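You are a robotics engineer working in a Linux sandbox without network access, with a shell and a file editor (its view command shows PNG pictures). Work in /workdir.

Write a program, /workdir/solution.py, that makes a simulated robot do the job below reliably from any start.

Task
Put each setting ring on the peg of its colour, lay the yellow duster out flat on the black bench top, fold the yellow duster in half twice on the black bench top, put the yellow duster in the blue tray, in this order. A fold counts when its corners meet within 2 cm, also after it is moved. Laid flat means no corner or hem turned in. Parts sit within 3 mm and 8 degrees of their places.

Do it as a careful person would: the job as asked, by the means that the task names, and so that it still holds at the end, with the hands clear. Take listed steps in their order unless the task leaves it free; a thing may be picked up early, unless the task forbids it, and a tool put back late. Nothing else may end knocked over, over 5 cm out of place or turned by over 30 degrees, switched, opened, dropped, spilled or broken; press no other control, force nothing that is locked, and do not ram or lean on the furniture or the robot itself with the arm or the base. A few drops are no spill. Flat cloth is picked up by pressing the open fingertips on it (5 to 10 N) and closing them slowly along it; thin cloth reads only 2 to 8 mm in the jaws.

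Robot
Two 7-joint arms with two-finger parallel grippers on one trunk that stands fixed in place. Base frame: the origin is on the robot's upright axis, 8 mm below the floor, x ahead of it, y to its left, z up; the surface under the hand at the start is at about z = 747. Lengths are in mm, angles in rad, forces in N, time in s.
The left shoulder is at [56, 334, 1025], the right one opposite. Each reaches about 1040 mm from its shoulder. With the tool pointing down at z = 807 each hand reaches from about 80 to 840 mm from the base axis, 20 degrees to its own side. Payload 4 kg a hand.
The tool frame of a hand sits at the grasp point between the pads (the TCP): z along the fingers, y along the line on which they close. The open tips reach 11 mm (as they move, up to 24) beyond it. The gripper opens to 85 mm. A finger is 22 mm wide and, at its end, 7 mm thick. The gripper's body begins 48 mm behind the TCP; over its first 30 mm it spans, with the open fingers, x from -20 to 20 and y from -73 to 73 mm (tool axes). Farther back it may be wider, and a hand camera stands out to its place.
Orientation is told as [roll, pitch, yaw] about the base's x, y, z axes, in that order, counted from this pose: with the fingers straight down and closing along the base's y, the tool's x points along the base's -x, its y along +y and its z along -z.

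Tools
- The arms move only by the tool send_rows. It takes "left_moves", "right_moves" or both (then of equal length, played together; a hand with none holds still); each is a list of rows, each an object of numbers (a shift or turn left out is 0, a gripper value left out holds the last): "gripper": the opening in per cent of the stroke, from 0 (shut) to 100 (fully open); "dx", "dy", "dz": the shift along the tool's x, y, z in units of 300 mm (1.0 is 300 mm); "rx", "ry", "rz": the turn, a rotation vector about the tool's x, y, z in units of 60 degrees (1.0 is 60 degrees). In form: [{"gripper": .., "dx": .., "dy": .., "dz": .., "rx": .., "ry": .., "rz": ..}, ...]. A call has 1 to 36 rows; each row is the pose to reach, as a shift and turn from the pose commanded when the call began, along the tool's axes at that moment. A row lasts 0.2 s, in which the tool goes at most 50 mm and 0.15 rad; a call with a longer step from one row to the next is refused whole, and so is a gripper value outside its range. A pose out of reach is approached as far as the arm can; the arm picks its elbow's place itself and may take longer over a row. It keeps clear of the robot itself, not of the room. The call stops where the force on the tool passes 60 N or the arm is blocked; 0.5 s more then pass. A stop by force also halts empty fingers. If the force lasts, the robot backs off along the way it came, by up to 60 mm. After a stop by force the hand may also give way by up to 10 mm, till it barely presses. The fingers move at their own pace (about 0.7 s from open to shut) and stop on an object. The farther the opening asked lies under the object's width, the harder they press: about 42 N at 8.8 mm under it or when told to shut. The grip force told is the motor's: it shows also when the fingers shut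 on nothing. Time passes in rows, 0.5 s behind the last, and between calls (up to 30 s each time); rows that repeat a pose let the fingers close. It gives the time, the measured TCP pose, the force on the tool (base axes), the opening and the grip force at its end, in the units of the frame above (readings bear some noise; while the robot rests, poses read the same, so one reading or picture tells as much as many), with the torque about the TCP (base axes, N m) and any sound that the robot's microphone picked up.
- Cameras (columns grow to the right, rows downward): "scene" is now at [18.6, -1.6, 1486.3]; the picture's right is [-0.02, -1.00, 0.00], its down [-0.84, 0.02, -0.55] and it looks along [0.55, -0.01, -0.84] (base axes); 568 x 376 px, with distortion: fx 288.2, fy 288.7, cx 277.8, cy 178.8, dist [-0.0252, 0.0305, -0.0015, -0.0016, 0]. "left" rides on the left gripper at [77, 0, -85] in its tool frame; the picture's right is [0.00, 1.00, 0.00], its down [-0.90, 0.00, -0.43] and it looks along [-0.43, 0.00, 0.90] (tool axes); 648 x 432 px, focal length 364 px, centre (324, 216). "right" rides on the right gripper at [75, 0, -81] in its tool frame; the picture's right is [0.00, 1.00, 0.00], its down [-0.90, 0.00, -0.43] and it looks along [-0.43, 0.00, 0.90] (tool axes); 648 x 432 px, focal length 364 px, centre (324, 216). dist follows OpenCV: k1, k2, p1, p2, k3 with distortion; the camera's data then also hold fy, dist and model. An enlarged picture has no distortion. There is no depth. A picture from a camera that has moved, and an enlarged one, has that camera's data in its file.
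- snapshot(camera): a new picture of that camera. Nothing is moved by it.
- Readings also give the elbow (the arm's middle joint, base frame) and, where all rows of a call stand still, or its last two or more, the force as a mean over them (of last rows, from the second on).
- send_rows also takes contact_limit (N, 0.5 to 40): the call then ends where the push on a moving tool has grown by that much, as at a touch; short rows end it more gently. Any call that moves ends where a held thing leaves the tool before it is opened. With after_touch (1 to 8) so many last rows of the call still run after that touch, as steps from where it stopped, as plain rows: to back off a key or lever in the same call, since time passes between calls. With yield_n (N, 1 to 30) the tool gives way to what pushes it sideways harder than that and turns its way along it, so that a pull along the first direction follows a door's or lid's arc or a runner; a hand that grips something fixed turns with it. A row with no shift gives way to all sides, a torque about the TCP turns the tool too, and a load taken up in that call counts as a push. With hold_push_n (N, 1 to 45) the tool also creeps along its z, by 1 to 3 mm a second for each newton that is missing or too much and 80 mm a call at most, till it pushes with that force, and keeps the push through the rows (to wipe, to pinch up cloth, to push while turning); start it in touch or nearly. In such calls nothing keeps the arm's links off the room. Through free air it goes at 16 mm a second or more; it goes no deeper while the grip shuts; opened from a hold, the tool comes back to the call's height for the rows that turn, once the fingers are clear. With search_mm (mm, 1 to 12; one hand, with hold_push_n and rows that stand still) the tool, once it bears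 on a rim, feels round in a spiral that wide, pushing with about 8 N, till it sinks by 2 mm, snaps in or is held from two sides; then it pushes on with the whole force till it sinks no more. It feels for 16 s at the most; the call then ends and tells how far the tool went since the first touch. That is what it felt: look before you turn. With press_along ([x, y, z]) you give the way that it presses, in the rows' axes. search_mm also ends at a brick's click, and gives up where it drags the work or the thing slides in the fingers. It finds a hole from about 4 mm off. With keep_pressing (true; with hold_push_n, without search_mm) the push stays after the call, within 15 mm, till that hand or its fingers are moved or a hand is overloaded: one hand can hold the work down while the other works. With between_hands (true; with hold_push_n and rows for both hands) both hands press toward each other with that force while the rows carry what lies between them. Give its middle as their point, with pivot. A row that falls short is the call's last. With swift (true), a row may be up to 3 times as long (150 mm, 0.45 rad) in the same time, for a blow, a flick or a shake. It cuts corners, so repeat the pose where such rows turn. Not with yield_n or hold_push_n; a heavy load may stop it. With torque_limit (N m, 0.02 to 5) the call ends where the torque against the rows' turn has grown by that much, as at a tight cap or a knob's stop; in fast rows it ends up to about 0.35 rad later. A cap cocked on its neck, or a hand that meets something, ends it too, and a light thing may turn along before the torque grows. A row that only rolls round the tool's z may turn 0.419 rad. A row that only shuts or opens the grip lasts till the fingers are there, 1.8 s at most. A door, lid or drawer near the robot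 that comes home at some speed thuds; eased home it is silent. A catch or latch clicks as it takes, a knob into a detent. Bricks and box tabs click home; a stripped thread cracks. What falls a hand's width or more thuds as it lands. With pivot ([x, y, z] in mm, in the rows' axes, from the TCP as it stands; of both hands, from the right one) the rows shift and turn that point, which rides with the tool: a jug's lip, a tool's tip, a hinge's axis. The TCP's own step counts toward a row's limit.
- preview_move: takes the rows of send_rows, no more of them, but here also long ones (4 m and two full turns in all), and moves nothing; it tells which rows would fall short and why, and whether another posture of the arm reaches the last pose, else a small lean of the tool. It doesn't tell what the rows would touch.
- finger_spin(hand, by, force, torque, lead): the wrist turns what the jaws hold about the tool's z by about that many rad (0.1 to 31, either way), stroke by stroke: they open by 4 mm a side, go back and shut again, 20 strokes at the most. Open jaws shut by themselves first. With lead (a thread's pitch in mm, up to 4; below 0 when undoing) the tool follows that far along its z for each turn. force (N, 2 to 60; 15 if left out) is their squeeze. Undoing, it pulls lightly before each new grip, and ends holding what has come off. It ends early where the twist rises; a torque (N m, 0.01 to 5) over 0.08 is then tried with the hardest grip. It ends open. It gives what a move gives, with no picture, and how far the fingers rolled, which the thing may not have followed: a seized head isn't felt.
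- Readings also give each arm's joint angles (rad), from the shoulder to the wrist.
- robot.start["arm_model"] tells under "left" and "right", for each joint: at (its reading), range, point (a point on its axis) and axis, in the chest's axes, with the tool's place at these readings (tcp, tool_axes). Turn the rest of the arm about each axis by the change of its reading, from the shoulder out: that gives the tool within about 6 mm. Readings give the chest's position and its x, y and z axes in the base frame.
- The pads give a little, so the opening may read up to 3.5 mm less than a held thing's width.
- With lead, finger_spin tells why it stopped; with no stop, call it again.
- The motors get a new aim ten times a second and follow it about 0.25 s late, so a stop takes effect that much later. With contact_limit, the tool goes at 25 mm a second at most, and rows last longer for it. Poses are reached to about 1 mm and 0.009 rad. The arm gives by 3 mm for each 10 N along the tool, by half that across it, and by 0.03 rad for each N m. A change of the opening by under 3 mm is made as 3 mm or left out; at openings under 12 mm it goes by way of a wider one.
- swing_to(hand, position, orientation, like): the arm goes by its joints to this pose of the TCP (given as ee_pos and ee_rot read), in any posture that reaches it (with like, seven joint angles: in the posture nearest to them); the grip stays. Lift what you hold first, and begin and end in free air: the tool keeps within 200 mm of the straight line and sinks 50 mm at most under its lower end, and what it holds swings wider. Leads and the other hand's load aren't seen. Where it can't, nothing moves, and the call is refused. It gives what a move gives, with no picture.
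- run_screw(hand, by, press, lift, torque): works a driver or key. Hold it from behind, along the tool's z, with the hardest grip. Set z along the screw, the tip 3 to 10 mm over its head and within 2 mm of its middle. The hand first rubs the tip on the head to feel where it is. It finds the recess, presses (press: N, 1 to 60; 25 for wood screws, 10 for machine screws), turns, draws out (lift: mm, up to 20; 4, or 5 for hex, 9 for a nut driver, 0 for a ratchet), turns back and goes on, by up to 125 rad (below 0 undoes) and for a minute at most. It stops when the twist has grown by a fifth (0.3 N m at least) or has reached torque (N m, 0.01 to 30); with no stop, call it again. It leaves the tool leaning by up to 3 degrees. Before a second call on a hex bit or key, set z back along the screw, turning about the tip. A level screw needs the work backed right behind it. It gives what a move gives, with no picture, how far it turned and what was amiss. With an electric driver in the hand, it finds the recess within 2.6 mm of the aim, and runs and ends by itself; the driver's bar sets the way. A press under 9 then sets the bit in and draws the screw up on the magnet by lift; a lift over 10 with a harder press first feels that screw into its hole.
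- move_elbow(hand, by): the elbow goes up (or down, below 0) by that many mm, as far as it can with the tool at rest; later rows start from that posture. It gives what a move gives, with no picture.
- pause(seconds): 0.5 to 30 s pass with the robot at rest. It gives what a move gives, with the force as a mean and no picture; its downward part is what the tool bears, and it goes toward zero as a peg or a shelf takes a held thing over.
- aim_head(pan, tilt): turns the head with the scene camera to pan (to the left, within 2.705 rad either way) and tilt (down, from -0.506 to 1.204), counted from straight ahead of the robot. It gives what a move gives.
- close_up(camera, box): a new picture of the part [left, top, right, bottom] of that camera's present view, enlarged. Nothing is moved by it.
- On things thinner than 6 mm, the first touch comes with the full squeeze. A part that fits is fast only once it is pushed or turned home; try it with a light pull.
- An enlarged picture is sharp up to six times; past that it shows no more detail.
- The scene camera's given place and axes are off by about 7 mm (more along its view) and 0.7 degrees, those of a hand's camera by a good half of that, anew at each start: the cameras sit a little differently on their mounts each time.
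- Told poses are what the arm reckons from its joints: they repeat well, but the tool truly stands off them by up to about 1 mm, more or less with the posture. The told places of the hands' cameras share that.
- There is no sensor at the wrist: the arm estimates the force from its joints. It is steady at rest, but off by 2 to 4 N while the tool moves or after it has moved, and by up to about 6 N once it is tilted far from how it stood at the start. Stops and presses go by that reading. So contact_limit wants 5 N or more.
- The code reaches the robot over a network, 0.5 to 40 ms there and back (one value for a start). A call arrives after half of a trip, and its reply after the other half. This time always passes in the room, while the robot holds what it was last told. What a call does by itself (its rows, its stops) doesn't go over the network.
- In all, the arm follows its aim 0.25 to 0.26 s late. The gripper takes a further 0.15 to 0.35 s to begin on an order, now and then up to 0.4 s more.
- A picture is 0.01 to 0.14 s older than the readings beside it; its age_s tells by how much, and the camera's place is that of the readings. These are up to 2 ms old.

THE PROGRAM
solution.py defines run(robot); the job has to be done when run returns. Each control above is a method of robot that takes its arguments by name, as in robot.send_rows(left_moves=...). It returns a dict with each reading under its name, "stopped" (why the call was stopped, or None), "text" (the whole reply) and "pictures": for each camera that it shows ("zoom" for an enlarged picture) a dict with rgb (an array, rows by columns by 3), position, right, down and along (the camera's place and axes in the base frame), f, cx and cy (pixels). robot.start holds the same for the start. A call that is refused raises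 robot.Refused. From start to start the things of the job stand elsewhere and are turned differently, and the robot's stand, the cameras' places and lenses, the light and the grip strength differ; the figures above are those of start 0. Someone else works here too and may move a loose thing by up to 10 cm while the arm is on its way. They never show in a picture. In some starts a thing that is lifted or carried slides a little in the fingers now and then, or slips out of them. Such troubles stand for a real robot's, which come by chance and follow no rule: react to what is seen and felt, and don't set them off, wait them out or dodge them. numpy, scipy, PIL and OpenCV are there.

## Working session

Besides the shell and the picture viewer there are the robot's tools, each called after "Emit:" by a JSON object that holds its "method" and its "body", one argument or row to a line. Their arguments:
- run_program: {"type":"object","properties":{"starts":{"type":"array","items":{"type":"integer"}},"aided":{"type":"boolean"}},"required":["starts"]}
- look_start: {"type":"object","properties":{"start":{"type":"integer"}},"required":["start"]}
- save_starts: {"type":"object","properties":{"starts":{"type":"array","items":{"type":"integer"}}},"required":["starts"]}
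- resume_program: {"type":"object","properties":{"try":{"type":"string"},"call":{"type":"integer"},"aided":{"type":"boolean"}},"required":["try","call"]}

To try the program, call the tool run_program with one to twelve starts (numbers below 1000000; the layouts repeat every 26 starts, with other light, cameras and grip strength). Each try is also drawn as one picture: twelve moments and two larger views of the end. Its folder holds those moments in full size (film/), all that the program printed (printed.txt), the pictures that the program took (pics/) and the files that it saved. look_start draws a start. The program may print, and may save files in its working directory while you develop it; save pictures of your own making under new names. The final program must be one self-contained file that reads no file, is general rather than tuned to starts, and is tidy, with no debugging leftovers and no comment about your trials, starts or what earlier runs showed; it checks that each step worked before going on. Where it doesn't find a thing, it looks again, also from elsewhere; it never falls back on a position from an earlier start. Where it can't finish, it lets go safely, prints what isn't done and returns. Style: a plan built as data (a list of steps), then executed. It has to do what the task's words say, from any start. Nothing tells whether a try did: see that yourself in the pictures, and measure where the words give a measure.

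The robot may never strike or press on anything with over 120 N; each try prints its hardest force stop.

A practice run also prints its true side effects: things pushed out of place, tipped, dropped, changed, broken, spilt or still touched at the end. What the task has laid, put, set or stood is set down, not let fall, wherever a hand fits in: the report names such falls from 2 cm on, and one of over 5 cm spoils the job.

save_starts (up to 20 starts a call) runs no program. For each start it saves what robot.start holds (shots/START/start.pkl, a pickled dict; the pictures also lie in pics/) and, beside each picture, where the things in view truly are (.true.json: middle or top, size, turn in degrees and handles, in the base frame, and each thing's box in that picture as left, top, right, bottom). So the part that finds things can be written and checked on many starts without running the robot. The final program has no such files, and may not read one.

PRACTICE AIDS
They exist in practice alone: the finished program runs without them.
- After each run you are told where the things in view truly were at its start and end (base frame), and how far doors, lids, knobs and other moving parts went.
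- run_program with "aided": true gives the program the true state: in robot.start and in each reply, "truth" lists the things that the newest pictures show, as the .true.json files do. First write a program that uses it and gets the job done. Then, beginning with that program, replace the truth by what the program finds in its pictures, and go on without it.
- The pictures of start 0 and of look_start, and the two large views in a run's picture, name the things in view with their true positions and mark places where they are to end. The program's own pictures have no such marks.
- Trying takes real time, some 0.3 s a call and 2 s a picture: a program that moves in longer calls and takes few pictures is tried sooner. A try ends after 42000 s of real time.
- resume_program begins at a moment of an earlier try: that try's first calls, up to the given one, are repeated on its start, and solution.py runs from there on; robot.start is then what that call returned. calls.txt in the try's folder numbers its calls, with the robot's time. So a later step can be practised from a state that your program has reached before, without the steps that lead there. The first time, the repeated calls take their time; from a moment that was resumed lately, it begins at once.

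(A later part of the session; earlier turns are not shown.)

```bash
cd /workdir && wc -l src/* && cat src/10_head.py src/20_arms.py
```

```text
  108 src/10_head.py
  221 src/20_arms.py
  158 src/30_views.py
  127 src/40_finding.py
  245 src/50_bench.py
  317 src/60_rings.py
  351 src/70_cloth.py
  167 src/75_flat.py
  116 src/78_fold.py
   66 src/80_plan.py
   80 src/base0.py
  104 src/dev.py
 2060 total
import contextlib
import itertools
from collections import Counter, namedtuple
from functools import partial

import cv2
import numpy as np
from scipy import ndimage
from scipy.optimize import least_squares
from scipy.spatial.transform import Rotation

HANDS = ("left", "right")
SHOULDER = {"left": np.array([60.0, 330.0]), "right": np.array([60.0, -330.0])}
SHOULDER_HEIGHT, UPPER_ARM, FOREARM, HAND_LENGTH = 1025.0, 421.0, 314.0, 310.0
ELBOW_ROOM = 510.0
REACH_ACROSS = 310.0
FINGERS_DOWN = np.diag([-1.0, 1.0, -1.0])
UP = np.array([0.0, 0.0, 1.0])
STROKE = 85.0
TIP = 24.5
HEAD_AIM = (0.0, 0.95)

# the hand and its camera as balls: x, y, z in the tool's axes and the radius
HAND_BALLS = np.array([[0, 50, -60, 24], [0, -50, -60, 24], [0, 0, -105, 51], [0, 0, -160, 51],
                       [0, 0, -220, 52], [80, 35, -100, 28], [80, -35, -100, 28]], float)
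ARM_RADII = (54, 58, 64, 70, 76, 76, 76, 80, 95)

COLOURS = ("white", "blue", "green", "red")
USUAL_BENCH_HEIGHT = 745.0
RING_HEIGHT = 14.0
BLOCK_HEIGHT = 18.0
STAND_HEIGHT = 38.0
TRAY_HEIGHT = 25.0

LARGEST_SIDE = 360.0
CORNERS_MEET = 20.0
PRESS = 7.5
EMPTY = 1.2
ONE_RIDGE = 3.0
WORK_PLACE = np.array([450.0, 60.0])

# hue, half the width of its range (degrees) and least saturation
HUES = {"red": (358, 16, 0.35), "green": (135, 40, 0.25), "blue": (218, 28, 0.3),
        "yellow": (52, 14, 0.33), "warm": (40, 28, 0.2)}


class Setback(Exception):
    """A step did not come off; it may be tried again."""


class Spoilt(Setback):
    """What an earlier step brought about no longer holds."""


def unit(v):
    v = np.asarray(v, float)
    return v / max(np.linalg.norm(v), 1e-9)


def heading(v):
    return float(np.arctan2(v[1], v[0]))


def toward(angle):
    return np.array([np.cos(angle), np.sin(angle)])


def left_of(v):
    return np.array([-v[1], v[0]])


def wrap(angle):
    return (angle + np.pi) % (2 * np.pi) - np.pi


def dist(a, b):
    return float(np.linalg.norm(np.asarray(a, float) - np.asarray(b, float)))


def grid_of(xs, ys):
    return np.array(list(itertools.product(xs, ys)), float)


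def hull_of(points):
    return cv2.convexHull(np.asarray(points, np.float32))[:, 0].astype(float)


def box_round(points):
    """The corners of the smallest rectangle round the points, anticlockwise."""
    corners = cv2.boxPoints(cv2.minAreaRect(np.asarray(points, np.float32))).astype(float)
    return corners[np.argsort([heading(c) for c in corners - corners.mean(axis=0)])]


def length_and_width(box):
    """The sides of a rectangle as vectors, the longer first."""
    return sorted((box[1] - box[0], box[2] - box[1]), key=np.linalg.norm, reverse=True)


def gap(outlines, points):
    """The least distance from the points to the outlines; below 0 if one lies within."""
    return min((-cv2.pointPolygonTest(np.float32(outline), (float(x), float(y)), True)
                for outline in outlines for x, y in np.reshape(points, (-1, 2))), default=1e3)


def circle(xy, radius):
    return xy + radius * toward(np.linspace(0, 2 * np.pi, 16, endpoint=False)).T



# ---------------------------------------------------------------------------------------------
# Moving the arms
# ---------------------------------------------------------------------------------------------

def pose(xy, z, yaw, lean=(0.0, 0.0)):
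    """A tool pose as six numbers. The yaw is not wrapped, so that it tells the wrist's winding;
    lean is the way (base x, y) in which the hand's body tips from the vertical, in rad."""
    return np.array([xy[0], xy[1], z, yaw, lean[0], lean[1]], float)


def axes_of(p):
    tip_over = Rotation.from_rotvec([-p[5], p[4], 0.0])
    return (tip_over * Rotation.from_euler("z", p[3])).as_matrix() @ FINGERS_DOWN


def fingers_of(p):
    """The way in which the fingers point."""
    lean = np.hypot(p[4], p[5])
    return -np.array([*(p[4:] * np.sinc(lean / np.pi)), np.cos(lean)])


def tip_of(p):
    return p[:3] + TIP * fingers_of(p)


def tip_pose(xy, z, yaw, lean=(0.0, 0.0)):
    """The pose that has the shut fingertips at xy, z."""
    p = pose(xy, z, yaw, lean)
    p[:3] -= TIP * fingers_of(p)
    return p


def shifted(p, dxy=(0.0, 0.0), dz=0.0):
    return p + np.array([dxy[0], dxy[1], dz, 0.0, 0.0, 0.0])


def nearer_hand(xy):
    return min(HANDS, key=lambda hand: dist(SHOULDER[hand], xy))


def easy_yaw(hand, xy):
    """The yaw at which the wrist is in the middle of its range."""
    return np.pi + heading(np.asarray(xy)[:2] - SHOULDER[hand])


def wound(hand, xy, yaw):
    """The same yaw, counted so that it lies in the wrist's range."""
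    middle = easy_yaw(hand, xy)
    return middle + wrap(yaw - middle)


def posture(hand, p):
    """Where the shoulder, the raised elbow and the wrist are at this pose."""
    shoulder = np.array([*SHOULDER[hand], SHOULDER_HEIGHT])
    wrist = p[:3] - HAND_LENGTH * fingers_of(p)
    reach, line = dist(wrist, shoulder), unit(wrist - shoulder)
    along = np.clip((FOREARM ** 2 + reach ** 2 - UPPER_ARM ** 2) / (2 * FOREARM * reach), -1, 1)
    forearm = along * line - np.sqrt(1 - along ** 2) * unit(UP - line[2] * line)
    return shoulder, wrist - FOREARM * forearm, wrist


def ease(hand, p):
    """Roughly by how many mm the arm stays within its limits at this pose."""
    shoulder, elbow, wrist = posture(hand, p)
    reach = dist(wrist, shoulder)
    bend = np.arccos(np.clip(unit(wrist - elbow) @ unit(p[:3] - wrist), -1, 1))
    twist = abs(p[3] - easy_yaw(hand, wrist))
    return min(reach - 230, 728 - reach, 300 * (1.98 - bend), 150 * (2.95 - twist),
               ELBOW_ROOM - abs(elbow[1]), REACH_ACROSS + p[1] * np.sign(shoulder[1]))


def hand_balls(p):
    return p[:3] + HAND_BALLS[:, :3] @ axes_of(p).T


def apart(poses):
    """Roughly how many mm of room two arms leave each other at these poses."""
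    if len(poses) < 2:
        return np.inf

    def balls(hand):
        p = poses[hand]
        shoulder, elbow, wrist = posture(hand, p)
        on_arm = [*np.linspace(wrist, elbow, 5), *np.linspace(elbow, shoulder, 5)[1:]]
        return np.array([*hand_balls(p), *on_arm]), np.r_[HAND_BALLS[:, 3], ARM_RADII]

    (left, sizes), (right, _) = balls("left"), balls("right")
    return (np.linalg.norm(left[:, None] - right, axis=2) - sizes[:, None] - sizes).min()


def comfort(margin):
    """A score for a margin in mm: 0 where it is ample, falling steeply as it runs out."""
    return np.minimum(margin - 30, 0) + 5 * np.minimum(margin - 10, 0)


def within_reach(hand, xy, z, yaw, lean):
    """A pose with the fingertips at xy, z, turned and leant as little otherwise than asked as the
    arm needs. Returns its score and the pose."""
    easy, choices = easy_yaw(hand, xy), []
    turned = np.clip(yaw, easy - 2.7, easy + 2.7)
    for extra in (0, 0.15, -0.15, 0.3, -0.3, 0.45, 0.6, 0.75, 0.9, 1.05):
        p = tip_pose(xy, z, turned, lean + extra * unit(SHOULDER[hand] - xy))
        score = comfort(ease(hand, p))
        choices.append((score - 40 * abs(extra) - 60 * abs(turned - yaw), p))
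        if score == 0:
            break
    return max(choices, key=lambda choice: choice[0])


class Arms:
    """Moves the hands through poses given in the base frame."""

    def __init__(self, robot):
        self.robot = robot
        self.state = robot.start
        self.wall = np.array([0.0, -600.0]), np.array([0.0, 1.0])

    def wall_room(self, p):
        """How far a hand at this pose stays from the wall beside the bench."""
        point, inward = self.wall
        return ((hand_balls(p)[:, :2] - point) @ inward - HAND_BALLS[:, 3]).min()

    def call(self, control, **arguments):
        try:
            self.state = getattr(self.robot, control)(**arguments)
        except self.robot.Refused as refusal:
            raise Setback(f"{control} was refused: {refusal}")
        return self.state

    def position(self, hand):
        return np.array(self.state[hand + "_ee_pos"], float)

    def axes(self, hand):
        return Rotation.from_euler("xyz", self.state[hand + "_ee_rot"]).as_matrix() @ FINGERS_DOWN

    def width(self, hand):
        return self.state[hand + "_width"]

    def holds(self, hand):
        return self.width(hand) >= EMPTY and (self.width(hand) < 12 or self.state[hand + "_finger_force"] > 8)

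    def force(self, hand):
        return np.array(self.state.get(hand + "_mean force", self.state[hand + "_contact_force"]))

    def pose(self, hand):
        place, axes = self.position(hand), self.axes(hand)
        back = -axes[:, 2]
        lean = unit(back[:2]) * np.arccos(np.clip(back[2], -1, 1))
        upright = Rotation.from_rotvec([lean[1], -lean[0], 0.0]).as_matrix() @ axes
        roll = self.state[hand + "_joint angles"][6]
        rough = easy_yaw(hand, place) + (roll if hand == "right" else -roll)
        return pose(place, place[2], rough + wrap(heading(-upright[:, 0]) - rough), lean)

    def row(self, hand, target, opening):
        axes = self.axes(hand)
        shift = axes.T @ (target[:3] - self.position(hand)) / 300
        turn = Rotation.from_matrix(axes.T @ axes_of(target)).as_rotvec() / (np.pi / 3)
        row = dict(zip(("dx", "dy", "dz", "rx", "ry", "rz"), map(float, [*shift, *turn])))
        if opening is not None:
            row["gripper"] = float(np.clip(100 * opening / STROKE, 0, 100))
        return row

    def raise_elbow(self, hand, sides=(-1, 1)):
        """Raises an elbow that has swung down to one of these sides (1 is the left)."""
        swing = self.state[hand + "_elbow"][1] - posture(hand, self.pose(hand))[1][1]
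        if abs(swing) > 45 and np.sign(swing) in sides:
            with contextlib.suppress(Setback):
                self.call("move_elbow", hand=hand, by=250)

    def follow(self, ways, step=42.0, turn=0.14, opening=None, slack=18, **options):
        """Takes each hand in `ways` along its list of poses, in step with the other.
        Returns why the motion was stopped, or None."""
        hands = list(ways)
        for hand in hands:
            if max(abs(p[1] - self.position(hand)[1]) for p in ways[hand]) > 60:
                self.raise_elbow(hand, [np.sign(SHOULDER[hand][1])])
        knots = np.array([[self.pose(h), *ways[h]] for h in hands]).transpose(1, 0, 2)
        if any(self.wall_room(p) < min(self.wall_room(here) - 3, 0) for knot in knots for p, here in zip(knot, knots[0])):
            raise Setback("the hand would come too near to the wall")
        track = []
        for a, b in zip(knots, knots[1:]):
            rows = max(np.linalg.norm((b - a)[:, :3], axis=1).max() / step,
                       np.linalg.norm((b - a)[:, 3:], axis=1).max() / turn, 1)
            track.extend(np.linspace(a, b, int(np.ceil(rows)) + 1)[1:])
        for first in range(0, len(track), 36):
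            part = track[first:first + 36]
            moves = {h + "_moves": [self.row(h, p[i], opening) for p in part]
                     for i, h in enumerate(hands)}
            stopped = self.call("send_rows", **moves, **options)["stopped"]
            if stopped and "contact_limit" in options:
                return stopped
            if stopped:
                raise Setback(stopped)
            for i, h in enumerate(hands):
                miss = self.pose(h) - part[-1][i]
                if max(np.linalg.norm(miss[:3]), 180 * np.linalg.norm(miss[3:])) > slack:
                    raise Setback(f"the {h} hand fell short of its pose")
            if first + 36 < len(track):
                rest = {h: [p[i] for p in track[first + 36:]] for i, h in enumerate(hands)}
                return self.follow(rest, step * 1.01, turn * 1.01, opening, slack, **options)
        return None

    def move(self, hand, *poses, **options):
        return self.follow({hand: poses}, **options)

    def settle(self, targets, within=0.4):
        """Corrects the small errors that a move leaves."""
        for _ in range(3):
            off = {h: [p] for h, p in targets.items() if dist(self.position(h), p[:3]) > within}
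            if not off:
                return
            self.follow(off)

    def rise(self, hands, by, **options):
        return self.follow({h: [shifted(self.pose(h), dz=by)] for h in hands}, **options)

    def grip(self, hands, *openings, **options):
        rows = [{"gripper": float(np.clip(100 * w / STROKE, 0, 100))} for w in openings]
        return self.call("send_rows", **{h + "_moves": rows for h in hands}, **options)
```

```bash
cd /workdir && cat src/30_views.py src/40_finding.py src/50_bench.py
```

```text
# ---------------------------------------------------------------------------------------------
# Pictures
# ---------------------------------------------------------------------------------------------

class View:
    """A white-balanced picture and where it was taken from. `error` is the camera's
    misplacement (a shift and a turn) in the axes `mount` of what carries it."""

    def __init__(self, picture, mount, error):
        self.told_place = np.array(picture["position"], float)
        self.told_axes = np.column_stack([picture[k] for k in ("right", "down", "along")])
        self.mount, self.error = mount, error
        self.lens = np.array([[picture["f"], 0, picture["cx"] - 0.5],
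                              [0, picture.get("fy", picture["f"]), picture["cy"] - 0.5],
                              [0, 0, 1]])
        rgb = np.ascontiguousarray(picture["rgb"])
        if "dist" in picture:
            rgb = cv2.undistort(rgb, self.lens, np.array(picture["dist"], float))
        cast = self.colour_cast(rgb)
        self.rgb = np.float32(np.minimum(rgb / cast, 255 / cast.max()))

    def colour_cast(self, rgb):
        """The tint that the colourless bench top has in this picture."""
        rows, columns = np.mgrid[:rgb.shape[0]:3, :rgb.shape[1]:3]
        rays = np.dstack([columns, rows, np.ones_like(rows)]) @ np.linalg.inv(self.lens).T @ self.axes.T
        xy = self.place[:2] + rays[..., :2] * (USUAL_BENCH_HEIGHT - self.place[2]) / np.minimum(rays[..., 2:], -0.01)
        samples = cv2.blur(np.float32(rgb), (3, 3))[::3, ::3][(np.abs(xy - (660, -50)) < (340, 450)).all(axis=2)]
        grey = samples[samples.min(axis=1) > 0.7 * samples.max(axis=1) + 3]
        return np.median(grey / grey.mean(axis=1, keepdims=True), axis=0) if len(grey) > 200 else np.ones(3)

    @property
    def place(self):
        return self.told_place + self.mount @ self.error[:3]

    @property
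    def axes(self):
        return Rotation.from_rotvec(self.mount @ self.error[3:]).as_matrix() @ self.told_axes

    def pixels(self, xy, z):
        xy = np.asarray(xy, float)
        points = np.concatenate([xy, np.full((*xy.shape[:-1], 1), z)], axis=-1)
        seen = (points - self.place) @ self.axes @ self.lens.T
        return seen[..., :2] / np.maximum(seen[..., 2:], 1.0)

    def ground(self, pixel, z):
        ray = self.axes @ np.linalg.solve(self.lens, [pixel[0], pixel[1], 1.0])
        return (self.place + ray * (z - self.place[2]) / ray[2])[:2]

    def lifted(self, xy, z, other_z):
        """Where a thing taken to be at xy, z is if its height is other_z."""
        return self.ground(self.pixels(xy, z), other_z)


def has_hue(hue, colour):
    return np.abs((hue - HUES[colour][0] + 180) % 360 - 180) < HUES[colour][1]


class Plan:
    """A view redrawn as a map of the level z: columns run along x, rows along y."""

    def __init__(self, view, middle, half, z, scale=1.0):
        self.view, self.z, self.scale = view, z, scale
        self.origin = np.asarray(middle, float)[:2] - half
        steps = np.arange(int(2 * half * scale) + 1) / scale
        self.grid = np.stack(np.meshgrid(steps, steps), axis=-1) + self.origin
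        at = view.pixels(self.grid, z).astype(np.float32)
        self.seen = ((at > 1) & (at < np.array(view.rgb.shape[1::-1]) - 2)).all(axis=2)
        self.rgb = cv2.remap(view.rgb, at, None, cv2.INTER_LINEAR, None, cv2.BORDER_REPLICATE)
        smooth = cv2.GaussianBlur(self.rgb, (0, 0), 0.8)
        self.hue, self.saturation, self.value = cv2.split(cv2.cvtColor(smooth, cv2.COLOR_RGB2HSV))

    def cells(self, xy):
        return (np.asarray(xy, float) - self.origin) * self.scale

    def coloured(self, colour):
        vivid = (self.saturation > HUES[colour][2]) & (self.value > 22)
        return has_hue(self.hue, colour) & vivid & self.seen

    def disc(self, across):
        size = 2 * int(across * self.scale / 2) + 1
        return cv2.getStructuringElement(cv2.MORPH_ELLIPSE, (size, size))

    def shaped(self, mask, operation, across):
        return cv2.morphologyEx(mask.astype(np.uint8), operation, self.disc(across)) > 0

    def inside(self, polygon):
        mask = np.zeros(self.seen.shape, np.uint8)
        return cv2.fillPoly(mask, [np.round(self.cells(polygon)).astype(np.int32)], 1) > 0

    def area(self, mask):
        return mask.sum() / self.scale ** 2

    def patches(self, mask, least):
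        """The connected parts of a mask that cover `least` mm² or more, the largest first."""
        count, labels, stats, _ = cv2.connectedComponentsWithStats(mask.astype(np.uint8))
        areas = stats[:, cv2.CC_STAT_AREA] / self.scale ** 2
        return [labels == i for i in np.argsort(-areas) if i and areas[i] >= least]

    def sample(self, image, xy):
        at = self.cells(xy).astype(np.float32)
        return cv2.remap(image, at, None, cv2.INTER_LINEAR, None, cv2.BORDER_REPLICATE)


class Eyes:
    """Takes pictures, and learns how each camera truly sits."""

    def __init__(self, robot, arms):
        self.robot, self.arms = robot, arms
        self.errors = {camera: np.zeros(6) for camera in ("scene", *HANDS)}
        self.last = {}
        for camera, picture in robot.start["pictures"].items():
            self.keep(camera, picture)

    def mount(self, camera):
        if camera == "scene":
            return np.zeros(3), np.eye(3)
        return self.arms.position(camera), self.arms.axes(camera)

    def keep(self, camera, picture):
        origin, mount = self.mount(camera)
        self.last[camera] = origin, View(picture, mount, self.errors[camera])
        return self.last[camera][1]

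    def whole(self, camera):
        return self.keep(camera, self.robot.snapshot(camera=camera)["pictures"][camera])

    def close(self, camera, xy, z, half):
        """An enlarged view of everything within `half` mm of a point."""
        (origin, mount), (then, view) = self.mount(camera), self.last[camera]
        rim = np.array([[*p, z] for p in circle(xy, half)])
        rim = then + (rim - origin) @ mount @ view.mount.T
        at = np.array([view.pixels(p[:2], p[2]) for p in rim])
        full = np.array(view.rgb.shape[1::-1])
        size = full * np.clip((np.ptp(at, axis=0) / full).max(), 1 / 6, 1)
        first = np.clip((at.min(axis=0) + at.max(axis=0) - size) / 2, 0, full - size)
        box = [int(round(v)) for v in (*first, *(first + size))]
        picture = self.robot.close_up(camera=camera, box=box)["pictures"]["zoom"]
        return View(picture, mount, self.errors[camera])

    def seat(self, hand):
        """A hand camera's place and its line of sight, in the tool's axes."""
        origin, view = self.last[hand]
        return view.mount.T @ (view.place - origin), view.mount.T @ view.axes[:, 2]

    def calibrate(self, camera, misfit, unknowns=()):
        """Sets the camera's error, and returns the unknowns, that make misfit(unknowns) least."""
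        error = self.errors[camera]
        usual = np.repeat([7.0, 0.012] if camera == "scene" else [4.0, 0.007], 3)

        def residuals(guess):
            error[:] = guess[:6] * usual
            return np.r_[guess[:6], np.ravel(misfit(guess[6:])) / 0.5]

        best = least_squares(residuals, np.r_[error / usual, unknowns], loss="soft_l1").x
        residuals(best)
        return best[6:]


# ---------------------------------------------------------------------------------------------
# Finding things in pictures
# ---------------------------------------------------------------------------------------------

Round = namedtuple("Round", "xy radius support")
Ring = namedtuple("Ring", "xy radius bore colour")


def rim_near(plan, xy, radius, slack):
    """The circle along the sharpest edge within `slack` mm of the given one; its support is the
    share of the way round on which that edge was found."""
    ways = toward(np.linspace(0, 2 * np.pi, 120, endpoint=False)).T
    for reach in (slack, min(slack, 1.0)):
        radii = np.arange(max(radius - reach - 0.5, 0), radius + reach + 0.5, 0.05)
        strip = plan.sample(plan.rgb, xy + ways[:, None] * radii[:, None])
        steep = np.linalg.norm(ndimage.gaussian_filter1d(strip, 5, axis=1, order=1), axis=2)
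        edge = xy + ways * radii[steep.argmax(axis=1), None]
        fit = least_squares(lambda c: np.linalg.norm(edge - c[:2], axis=1) - c[2],
                            [*xy, np.median(np.linalg.norm(edge - xy, axis=1))],
                            loss="cauchy", f_scale=0.25)
        xy, radius = fit.x[:2], fit.x[2]
    return Round(xy, radius, float(np.mean(np.abs(fit.fun) < 0.5)))


def as_round(plan, patch):
    return plan.grid[patch].mean(axis=0), np.sqrt(plan.area(patch) / np.pi)


def pale(plan, share=0.0):
    """What is colourless, clearly brighter than the bench about it, and has at least that share
    of the greatest brightness near it."""
    dim = cv2.GaussianBlur(plan.rgb.min(axis=2), (0, 0), 0.8)
    bench = ndimage.grey_opening(dim, size=int(48 * plan.scale))
    least = np.maximum(np.minimum(1.3 * bench + 8, bench + 50),
                       share * ndimage.maximum_filter(dim, size=int(24 * plan.scale)))
    return (dim > least) & (plan.saturation < 0.2) & plan.seen


def peg_discs(plan):
    """The coloured discs round the pegs' feet, by colour."""
    wood, discs = plan.coloured("warm"), {}
    for colour in ("red", "green", "blue", "white"):
        mask = pale(plan) & (plan.saturation < 0.13) if colour == "white" else plan.coloured(colour)
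        mask = plan.shaped(ndimage.binary_fill_holes(mask), cv2.MORPH_OPEN, 7)
        for patch in plan.patches(mask, 400):
            xy, radius = as_round(plan, plan.inside(hull_of(plan.grid[patch])))
            border = np.abs(np.linalg.norm(plan.grid - xy, axis=2) - radius - 4) < 2
            if radius < 32 and wood[border].mean() > 0.5 and plan.seen[border].all():
                rim = rim_near(plan, xy, radius, 3.0)
                if rim.support > 0.6 and all(dist(xy, d.xy) > 30 for d in discs.values()):
                    discs[colour] = rim
    return discs


def band_colour(plan, xy, radius):
    """The colour on the side of a ring that faces the camera; None if it does not show."""
    facing = heading(plan.view.place[:2] - xy)
    side = np.array([[plan.view.lifted(xy + radius * toward(facing + a), plan.z - below, plan.z)
                      for a in np.linspace(-0.7, 0.7, 15)] for below in (5, 7, 9)])
    if np.linalg.norm(side[1] - xy, axis=1).max() < radius + 1.5:
        return None
    typical = np.median(plan.sample(plan.rgb, side), axis=(0, 1), keepdims=True)
    hue, saturation, _ = cv2.cvtColor(typical, cv2.COLOR_RGB2HSV)[0, 0]
    if saturation < 0.14:
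        return "white"
    return next((c for c in COLOURS if c in HUES and has_hue(hue, c)), None)


def loose_rings(plan):
    """The rings that lie on the bench: pale, round and with a dark bore."""
    rings, patches = [], []
    for share in (0.0, 0.75):
        whole = ndimage.binary_fill_holes(pale(plan, share))
        patches += plan.patches(plan.shaped(whole, cv2.MORPH_OPEN, 14), 350)
    for patch in patches:
        middle, size = as_round(plan, patch)
        if size > 27 or any(dist(middle, ring.xy) < 15 for ring in rings):
            continue
        dark = patch & (plan.value < 0.72 * np.median(plan.value[patch]))
        holes = [as_round(plan, hole) for hole in
                 plan.patches(plan.shaped(dark, cv2.MORPH_OPEN, 3), 12)]
        holes = [(xy, bore) for xy, bore in holes if dist(xy, middle) < 7 and bore < 0.5 * size]
        if not holes:
            continue
        xy, bore = holes[0]
        outline = patch & ~ndimage.binary_erosion(patch)
        rough = np.percentile(np.linalg.norm(plan.grid[outline] - xy, axis=1), 25)
        rim = rim_near(plan, xy, rough, 1.5)
        if rim.support > 0.55 and dist(rim.xy, xy) < 1.5:
            rings.append(Ring(rim.xy, rim.radius, bore, band_colour(plan, rim.xy, rim.radius)))
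    return rings


def front_edge(plan):
    """A point on the bench's front edge and the way from there onto the bench. The top's front
    face shows as a thin dark line."""
    ys = np.arange(-330.0, 331.0, 10.0)
    xs = np.arange(150.0, 420.0)
    found = []
    for slope in np.arange(-0.3, 0.3, 0.004):
        lines = np.stack([xs[:, None] + slope * ys, np.tile(ys, (len(xs), 1))], axis=-1)
        shade = np.log(plan.sample(plan.value, lines) + 5)
        dip = np.median(np.minimum(shade[:-20], shade[20:]) - shade[10:-10], axis=1)
        found.append((dip.max(), xs[10 + dip.argmax()], slope))
    _, x, slope = max(found)
    return np.array([x + 5, 0.0]), unit([1.0, -slope])


def side_edge(plan, front, side):
    """A point on the bench's left (1) or right (-1) edge, beyond which all is brighter, and the
    way from there onto the bench."""
    point, inward = front
    outward, reach = side * left_of(inward), np.arange(250.0, 800.0, 4.0)
    lines = point + reach[:, None, None] * outward + np.arange(30.0, 750.0, 10.0)[:, None] * inward
    shade = np.percentile(plan.sample(plan.rgb[..., 1], lines), 45, axis=1)
    beyond = np.r_[shade[:-1] > 1.6 * np.median(shade[:40]), True]
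    return point + (reach[beyond.argmax()] - 25) * outward, -outward


def tops_of(plan, colour, height, least):
    """The corners of the tops of boxes of that colour and height, from a map of their level."""
    whole = ndimage.binary_fill_holes(plan.shaped(plan.coloured(colour), cv2.MORPH_CLOSE, 9))
    eye = plan.view.place
    foot = eye[:2] + (plan.grid - eye[:2]) * (1 - height / (eye[2] - plan.z + height))
    return [box_round(plan.grid[patch & (plan.sample(np.float32(patch), foot) > 0.5)])
            for patch in plan.patches(plan.shaped(whole, cv2.MORPH_OPEN, 9), least)]

# ---------------------------------------------------------------------------------------------
# The workplace
# ---------------------------------------------------------------------------------------------

REST = {"left": pose((330, 400), 1030, np.pi), "right": pose((330, -400), 1030, np.pi)}
REST_JOINTS = {"left": [-0.25, 0.15, 0, 1.9, 0, 1.1, 0], "right": [0.25, 0.15, 0, 1.9, 0, 1.1, 0]}
DISTRICTS = [(x, y) for y in (340, 0, -340) for x in (740, 440)]
CLEAR_HEIGHT = 115.0


class Bench:
    """The robot at its bench, and what it has found out so far."""

    def __init__(self, robot):
        self.arms = Arms(robot)
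        self.eyes = Eyes(robot, self.arms)
        self.z = USUAL_BENCH_HEIGHT
        self.overview = None
        self.front = None
        self.edges = []
        self.outlines = {}
        self.pegs = {}
        self.rings = {}
        self.radii = {}
        self.seated = set()
        self.landmarks = []
        self.ring_hand = None
        self.head = None
        self.duster_side = None
        self.crease = None
        self.misses = 0
        self.put_back = None

    def level(self, height):
        """The TCP's z at which the shut fingertips are that high over the bench."""
        return self.z + TIP + height

    def others(self, *names):
        return [outline for name, outline in self.outlines.items() if name not in names]

    def onto_bench(self, points):
        """How far the nearest of the points lies behind the front edge."""
        point, inward = self.front
        return float(((np.reshape(points, (-1, 2)) - point) @ inward).min())

    def room(self, *ignored):
        """A function that tells how far points are from things and from the bench's edges."""
        free = np.ones((300, 300), np.uint8)
        for outline in self.others(*ignored):
            cv2.fillPoly(free, [np.int32(np.round(outline / 5 + [0, 150]))], 0)
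        far = 5 * np.float32(ndimage.distance_transform_edt(free) - ndimage.distance_transform_edt(1 - free))

        def room_at(points, edges=True):
            room = cv2.remap(far, np.float32(points / 5 + [0, 150]), None, cv2.INTER_LINEAR, None, cv2.BORDER_REPLICATE)
            inside = np.min([(points - point) @ inward for point, inward in self.edges], axis=0)
            return np.minimum(room, 18 + 0.6 * inside) if edges else room

        return room_at

    def aim(self, pan, tilt):
        if self.head != (pan, tilt):
            self.arms.call("aim_head", pan=pan, tilt=tilt)
            self.head = pan, tilt

    def go(self, targets, height=CLEAR_HEIGHT, **options):
        """Takes hands to poses by way of a height that clears what stands on the bench."""
        def raised(p):
            return shifted(p, dz=max(0.0, self.level(height) - p[2]))

        self.arms.follow({h: [raised(self.arms.pose(h)), raised(p), p]
                          for h, p in targets.items()}, **options)

    def rest(self):
        """Takes both hands out of the way, with the elbows up and the wrists unwound."""
        away = {h: REST[h] for h in HANDS if dist(self.arms.position(h), REST[h][:3]) > 20}
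        if away:
            try:
                self.go(away)
            except Setback:
                self.disentangle(away)
        for hand in HANDS:
            if np.abs(np.array(self.arms.state[hand + "_joint angles"])[[2, 4, 6]]).max() > 0.9:
                self.unwind(hand)

    def disentangle(self, targets):
        """Takes arms that are in each other's way back one by one, feeling their way at first."""
        for hand in sorted(targets, key=lambda h: self.arms.position(h)[1] * SHOULDER[h][1]):
            with contextlib.suppress(Setback):
                self.arms.move(hand, 0.7 * self.arms.pose(hand) + 0.3 * targets[hand], contact_limit=15)
            self.unwind(hand)

    def unwind(self, hand):
        self.arms.call("swing_to", hand=hand, position=REST[hand][:3].tolist(),
                       orientation=[0, 0, float(np.pi)], like=REST_JOINTS[hand])

    def look_down(self, hand, xy, distance, spin=0.0):
        """Points a hand's camera at a place, from as nearly the wanted side as the arm can."""
        seat, sight = self.eyes.seat(hand)
        choices = []
        for lean, turn in itertools.product(np.arange(-0.3, 0.8, 0.15), (0, -0.5, 0.5, -1.2, 1.2, 2.4)):
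            p = pose(xy, self.z, easy_yaw(hand, xy) + spin + turn,
                     lean * unit(SHOULDER[hand] - xy))
            p[:3] -= axes_of(p) @ (seat + distance * sight)
            p[2] = max(p[2], self.level(CLEAR_HEIGHT - 15))
            choices.append((min(ease(hand, p), self.arms.wall_room(p), 45) - 8 * abs(lean - 0.2) - 8 * abs(turn), p))
        self.go({hand: max(choices, key=lambda c: c[0])[1]})
        return self.eyes.whole(hand)

    def search(self, near=None):
        """Pictures of the bench, part by part: by the head first, then by the hands."""
        districts = sorted(map(np.array, DISTRICTS), key=lambda d: 0 if near is None else dist(d, near))
        self.rest()
        for xy in districts:
            yield self.eyes.close("scene", xy, self.z, 240), xy
        for xy in districts:
            yield self.look_down(nearer_hand(xy), xy, 420), xy
            self.rest()

    def note_pegs(self, pegs):
        self.pegs = pegs
        ends = [pegs[COLOURS[0]], pegs[COLOURS[-1]]]
        along = unit(ends[1].xy - ends[0].xy)
        half = max(peg.radius for peg in pegs.values()) + 9
        self.outlines["stand"] = hull_of([end.xy + s * (end.radius + 6) * along + t * half * left_of(along)
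                                          for end, s in zip(ends, (-1, 1)) for t in (-1, 1)])


def get_ready(bench):
    for hand in HANDS:
        bench.unwind(hand)
    bench.aim(*HEAD_AIM)
    bench.overview = bench.eyes.whole("scene")
    calibrate_head(bench)


def feel_bench(bench):
    """Measures the bench's height by touching it, with each hand, where it is bare."""
    plan = Plan(bench.eyes.whole("scene"), (550, 0), 450, bench.z, 0.5)
    shade = plan.value / np.median(plan.value)
    bare = (plan.saturation < 0.3) & (shade < 1.5) & (shade > 0.6)
    room = ndimage.distance_transform_edt(bare).astype(np.float32) / plan.scale
    arms, heights = bench.arms, []
    for hand in HANDS:
        side = np.sign(SHOULDER[hand][1])
        spots = np.array([[(x, side * y) for x in range(400, 600, 25) for y in range(0, 350, 25)
                           if bench.onto_bench((x, y)) > 80]], float)
        xy = spots[0, plan.sample(room, spots).argmax()]
        over = pose(xy, bench.level(35), easy_yaw(hand, xy))
        bench.go({hand: over}, opening=0)
        if not arms.move(hand, shifted(over, dz=-80), step=4, contact_limit=6):
            raise Setback("the bench was not felt")
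        arms.grip([hand], *[0] * 5, hold_push_n=6)
        heights.append(arms.position(hand)[2] - TIP)
        bench.rest()
    bench.z = np.mean(heights) if np.ptp(heights) < 3 else min(heights)


def find_stand(bench):
    """Finds the pegs and measures them from several sides, which calibrates the hand's camera."""
    z = bench.z + BLOCK_HEIGHT
    for view, xy in bench.search():
        discs = peg_discs(Plan(view, xy, 300, z))
        if len(discs) >= 2:
            break
    else:
        raise Setback("the peg stand was not found")
    middle = np.mean([disc.xy for disc in discs.values()], axis=0)
    bench.rest()
    from_head = Plan(bench.eyes.close("scene", middle, z, 170), middle, 190, z, 2)
    hand = bench.ring_hand = nearer_hand(middle)
    out, sightings, radii = unit(middle - SHOULDER[hand]), [], {}
    for spin, ahead, aside, distance in ((0, 0, 0, 290), (1.5, -50, 0, 240), (0, -20, 60, 240),
                                         (0, -20, -60, 240), (-1.5, -50, 0, 240)):
        view = bench.look_down(hand, middle + ahead * out + aside * left_of(out), distance, spin)
        discs = peg_discs(Plan(view, middle, 180, z, 2))
        sightings += [(view, COLOURS.index(c), view.pixels(d.xy, z)) for c, d in discs.items()]
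        radii.update({c: d.radius for c, d in discs.items()})
        if len(discs) == len(COLOURS):
            middle = np.mean([disc.xy for disc in discs.values()], axis=0)

    def misfit(pegs):
        return [view.ground(pixel, z) - pegs[2 * i:2 * i + 2] for view, i, pixel in sightings]

    if len(radii) < len(COLOURS) or len(sightings) < 12:
        raise Setback("the pegs were not seen well enough")
    pegs = bench.eyes.calibrate(hand, misfit, np.tile(middle, len(COLOURS)))
    if np.percentile(np.abs(misfit(pegs)), 90) > 1.5:
        raise Setback("the pictures of the pegs disagree")
    bench.note_pegs({c: Round(pegs[2 * i:2 * i + 2], radii[c], 1.0) for i, c in enumerate(COLOURS)})
    bench.landmarks = [(from_head.view, from_head.view.pixels(d.xy, z), bench.pegs[c].xy, z)
                       for c, d in peg_discs(from_head).items()]
    calibrate_head(bench)


def follow_stand(bench):
    """Looks down on the stand, and moves the pegs' places along with it if it has been moved."""
    hand, z = bench.ring_hand, bench.z + BLOCK_HEIGHT
    bench.arms.grip([hand], STROKE)
    for distance in (290, 450, 290):
        old = box_round(bench.outlines["stand"])
        middle, sides = old.mean(axis=0), length_and_width(old)
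        view = bench.look_down(hand, middle + 25 * unit(SHOULDER[hand] - middle), distance)
        for new in tops_of(Plan(view, middle, 260, z), "warm", BLOCK_HEIGHT, 4000):
            DBG('stand', np.linalg.norm(length_and_width(new), axis=1), np.linalg.norm(sides, axis=1), new.mean(axis=0) - middle)
            if dist(*np.linalg.norm([sides, length_and_width(new)], axis=2)) > 20:
                continue
            turn = wrap(2 * (heading(length_and_width(new)[0]) - heading(sides[0]))) / 2
            if dist(new.mean(axis=0), middle) < 5 and abs(turn) < 0.05:
                return view
            axes = np.array([toward(turn), left_of(toward(turn))])
            bench.note_pegs({colour: peg._replace(xy=new.mean(axis=0) + (peg.xy - middle) @ axes)
                             for colour, peg in bench.pegs.items()})
    return view


def calibrate_head(bench):
    """Fits the head's camera to the things that the hand's camera has measured as well."""
    def misfit(_):
        return [view.ground(pixel, z) - xy for view, pixel, xy, z in bench.landmarks]

    if bench.landmarks:
        bench.eyes.calibrate("scene", misfit)
    plan = Plan(bench.overview, (500, 0), 850, bench.z, 0.6)
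    bench.front = front_edge(plan)
    bench.edges = [bench.front, side_edge(plan, bench.front, 1), side_edge(plan, bench.front, -1)]
    point, inward = bench.edges[-1]
    bench.arms.wall = point - 30 * inward, inward


def find_tray(bench):
    z = bench.z + TRAY_HEIGHT
    for view, xy in bench.search(near=np.mean(bench.outlines.get("tray", [(600, -400)]), axis=0)):
        trays = tops_of(Plan(view, xy, 400, z, 0.6), "blue", TRAY_HEIGHT, 15000)
        for _ in range(2 if trays else 0):
            middle = trays[0].mean(axis=0)
            hand = nearer_hand(middle)
            bench.arms.grip([hand], 0)
            view = bench.look_down(hand, middle + 45 * unit(SHOULDER[hand] - middle), 480)
            trays = tops_of(Plan(view, middle, 320, z), "blue", TRAY_HEIGHT, 15000)
            if not trays:
                break
            if dist(trays[0].mean(axis=0), middle) < 35:
                bench.outlines["tray"] = trays[0]
                return
    raise Setback("the blue tray was not found")
```

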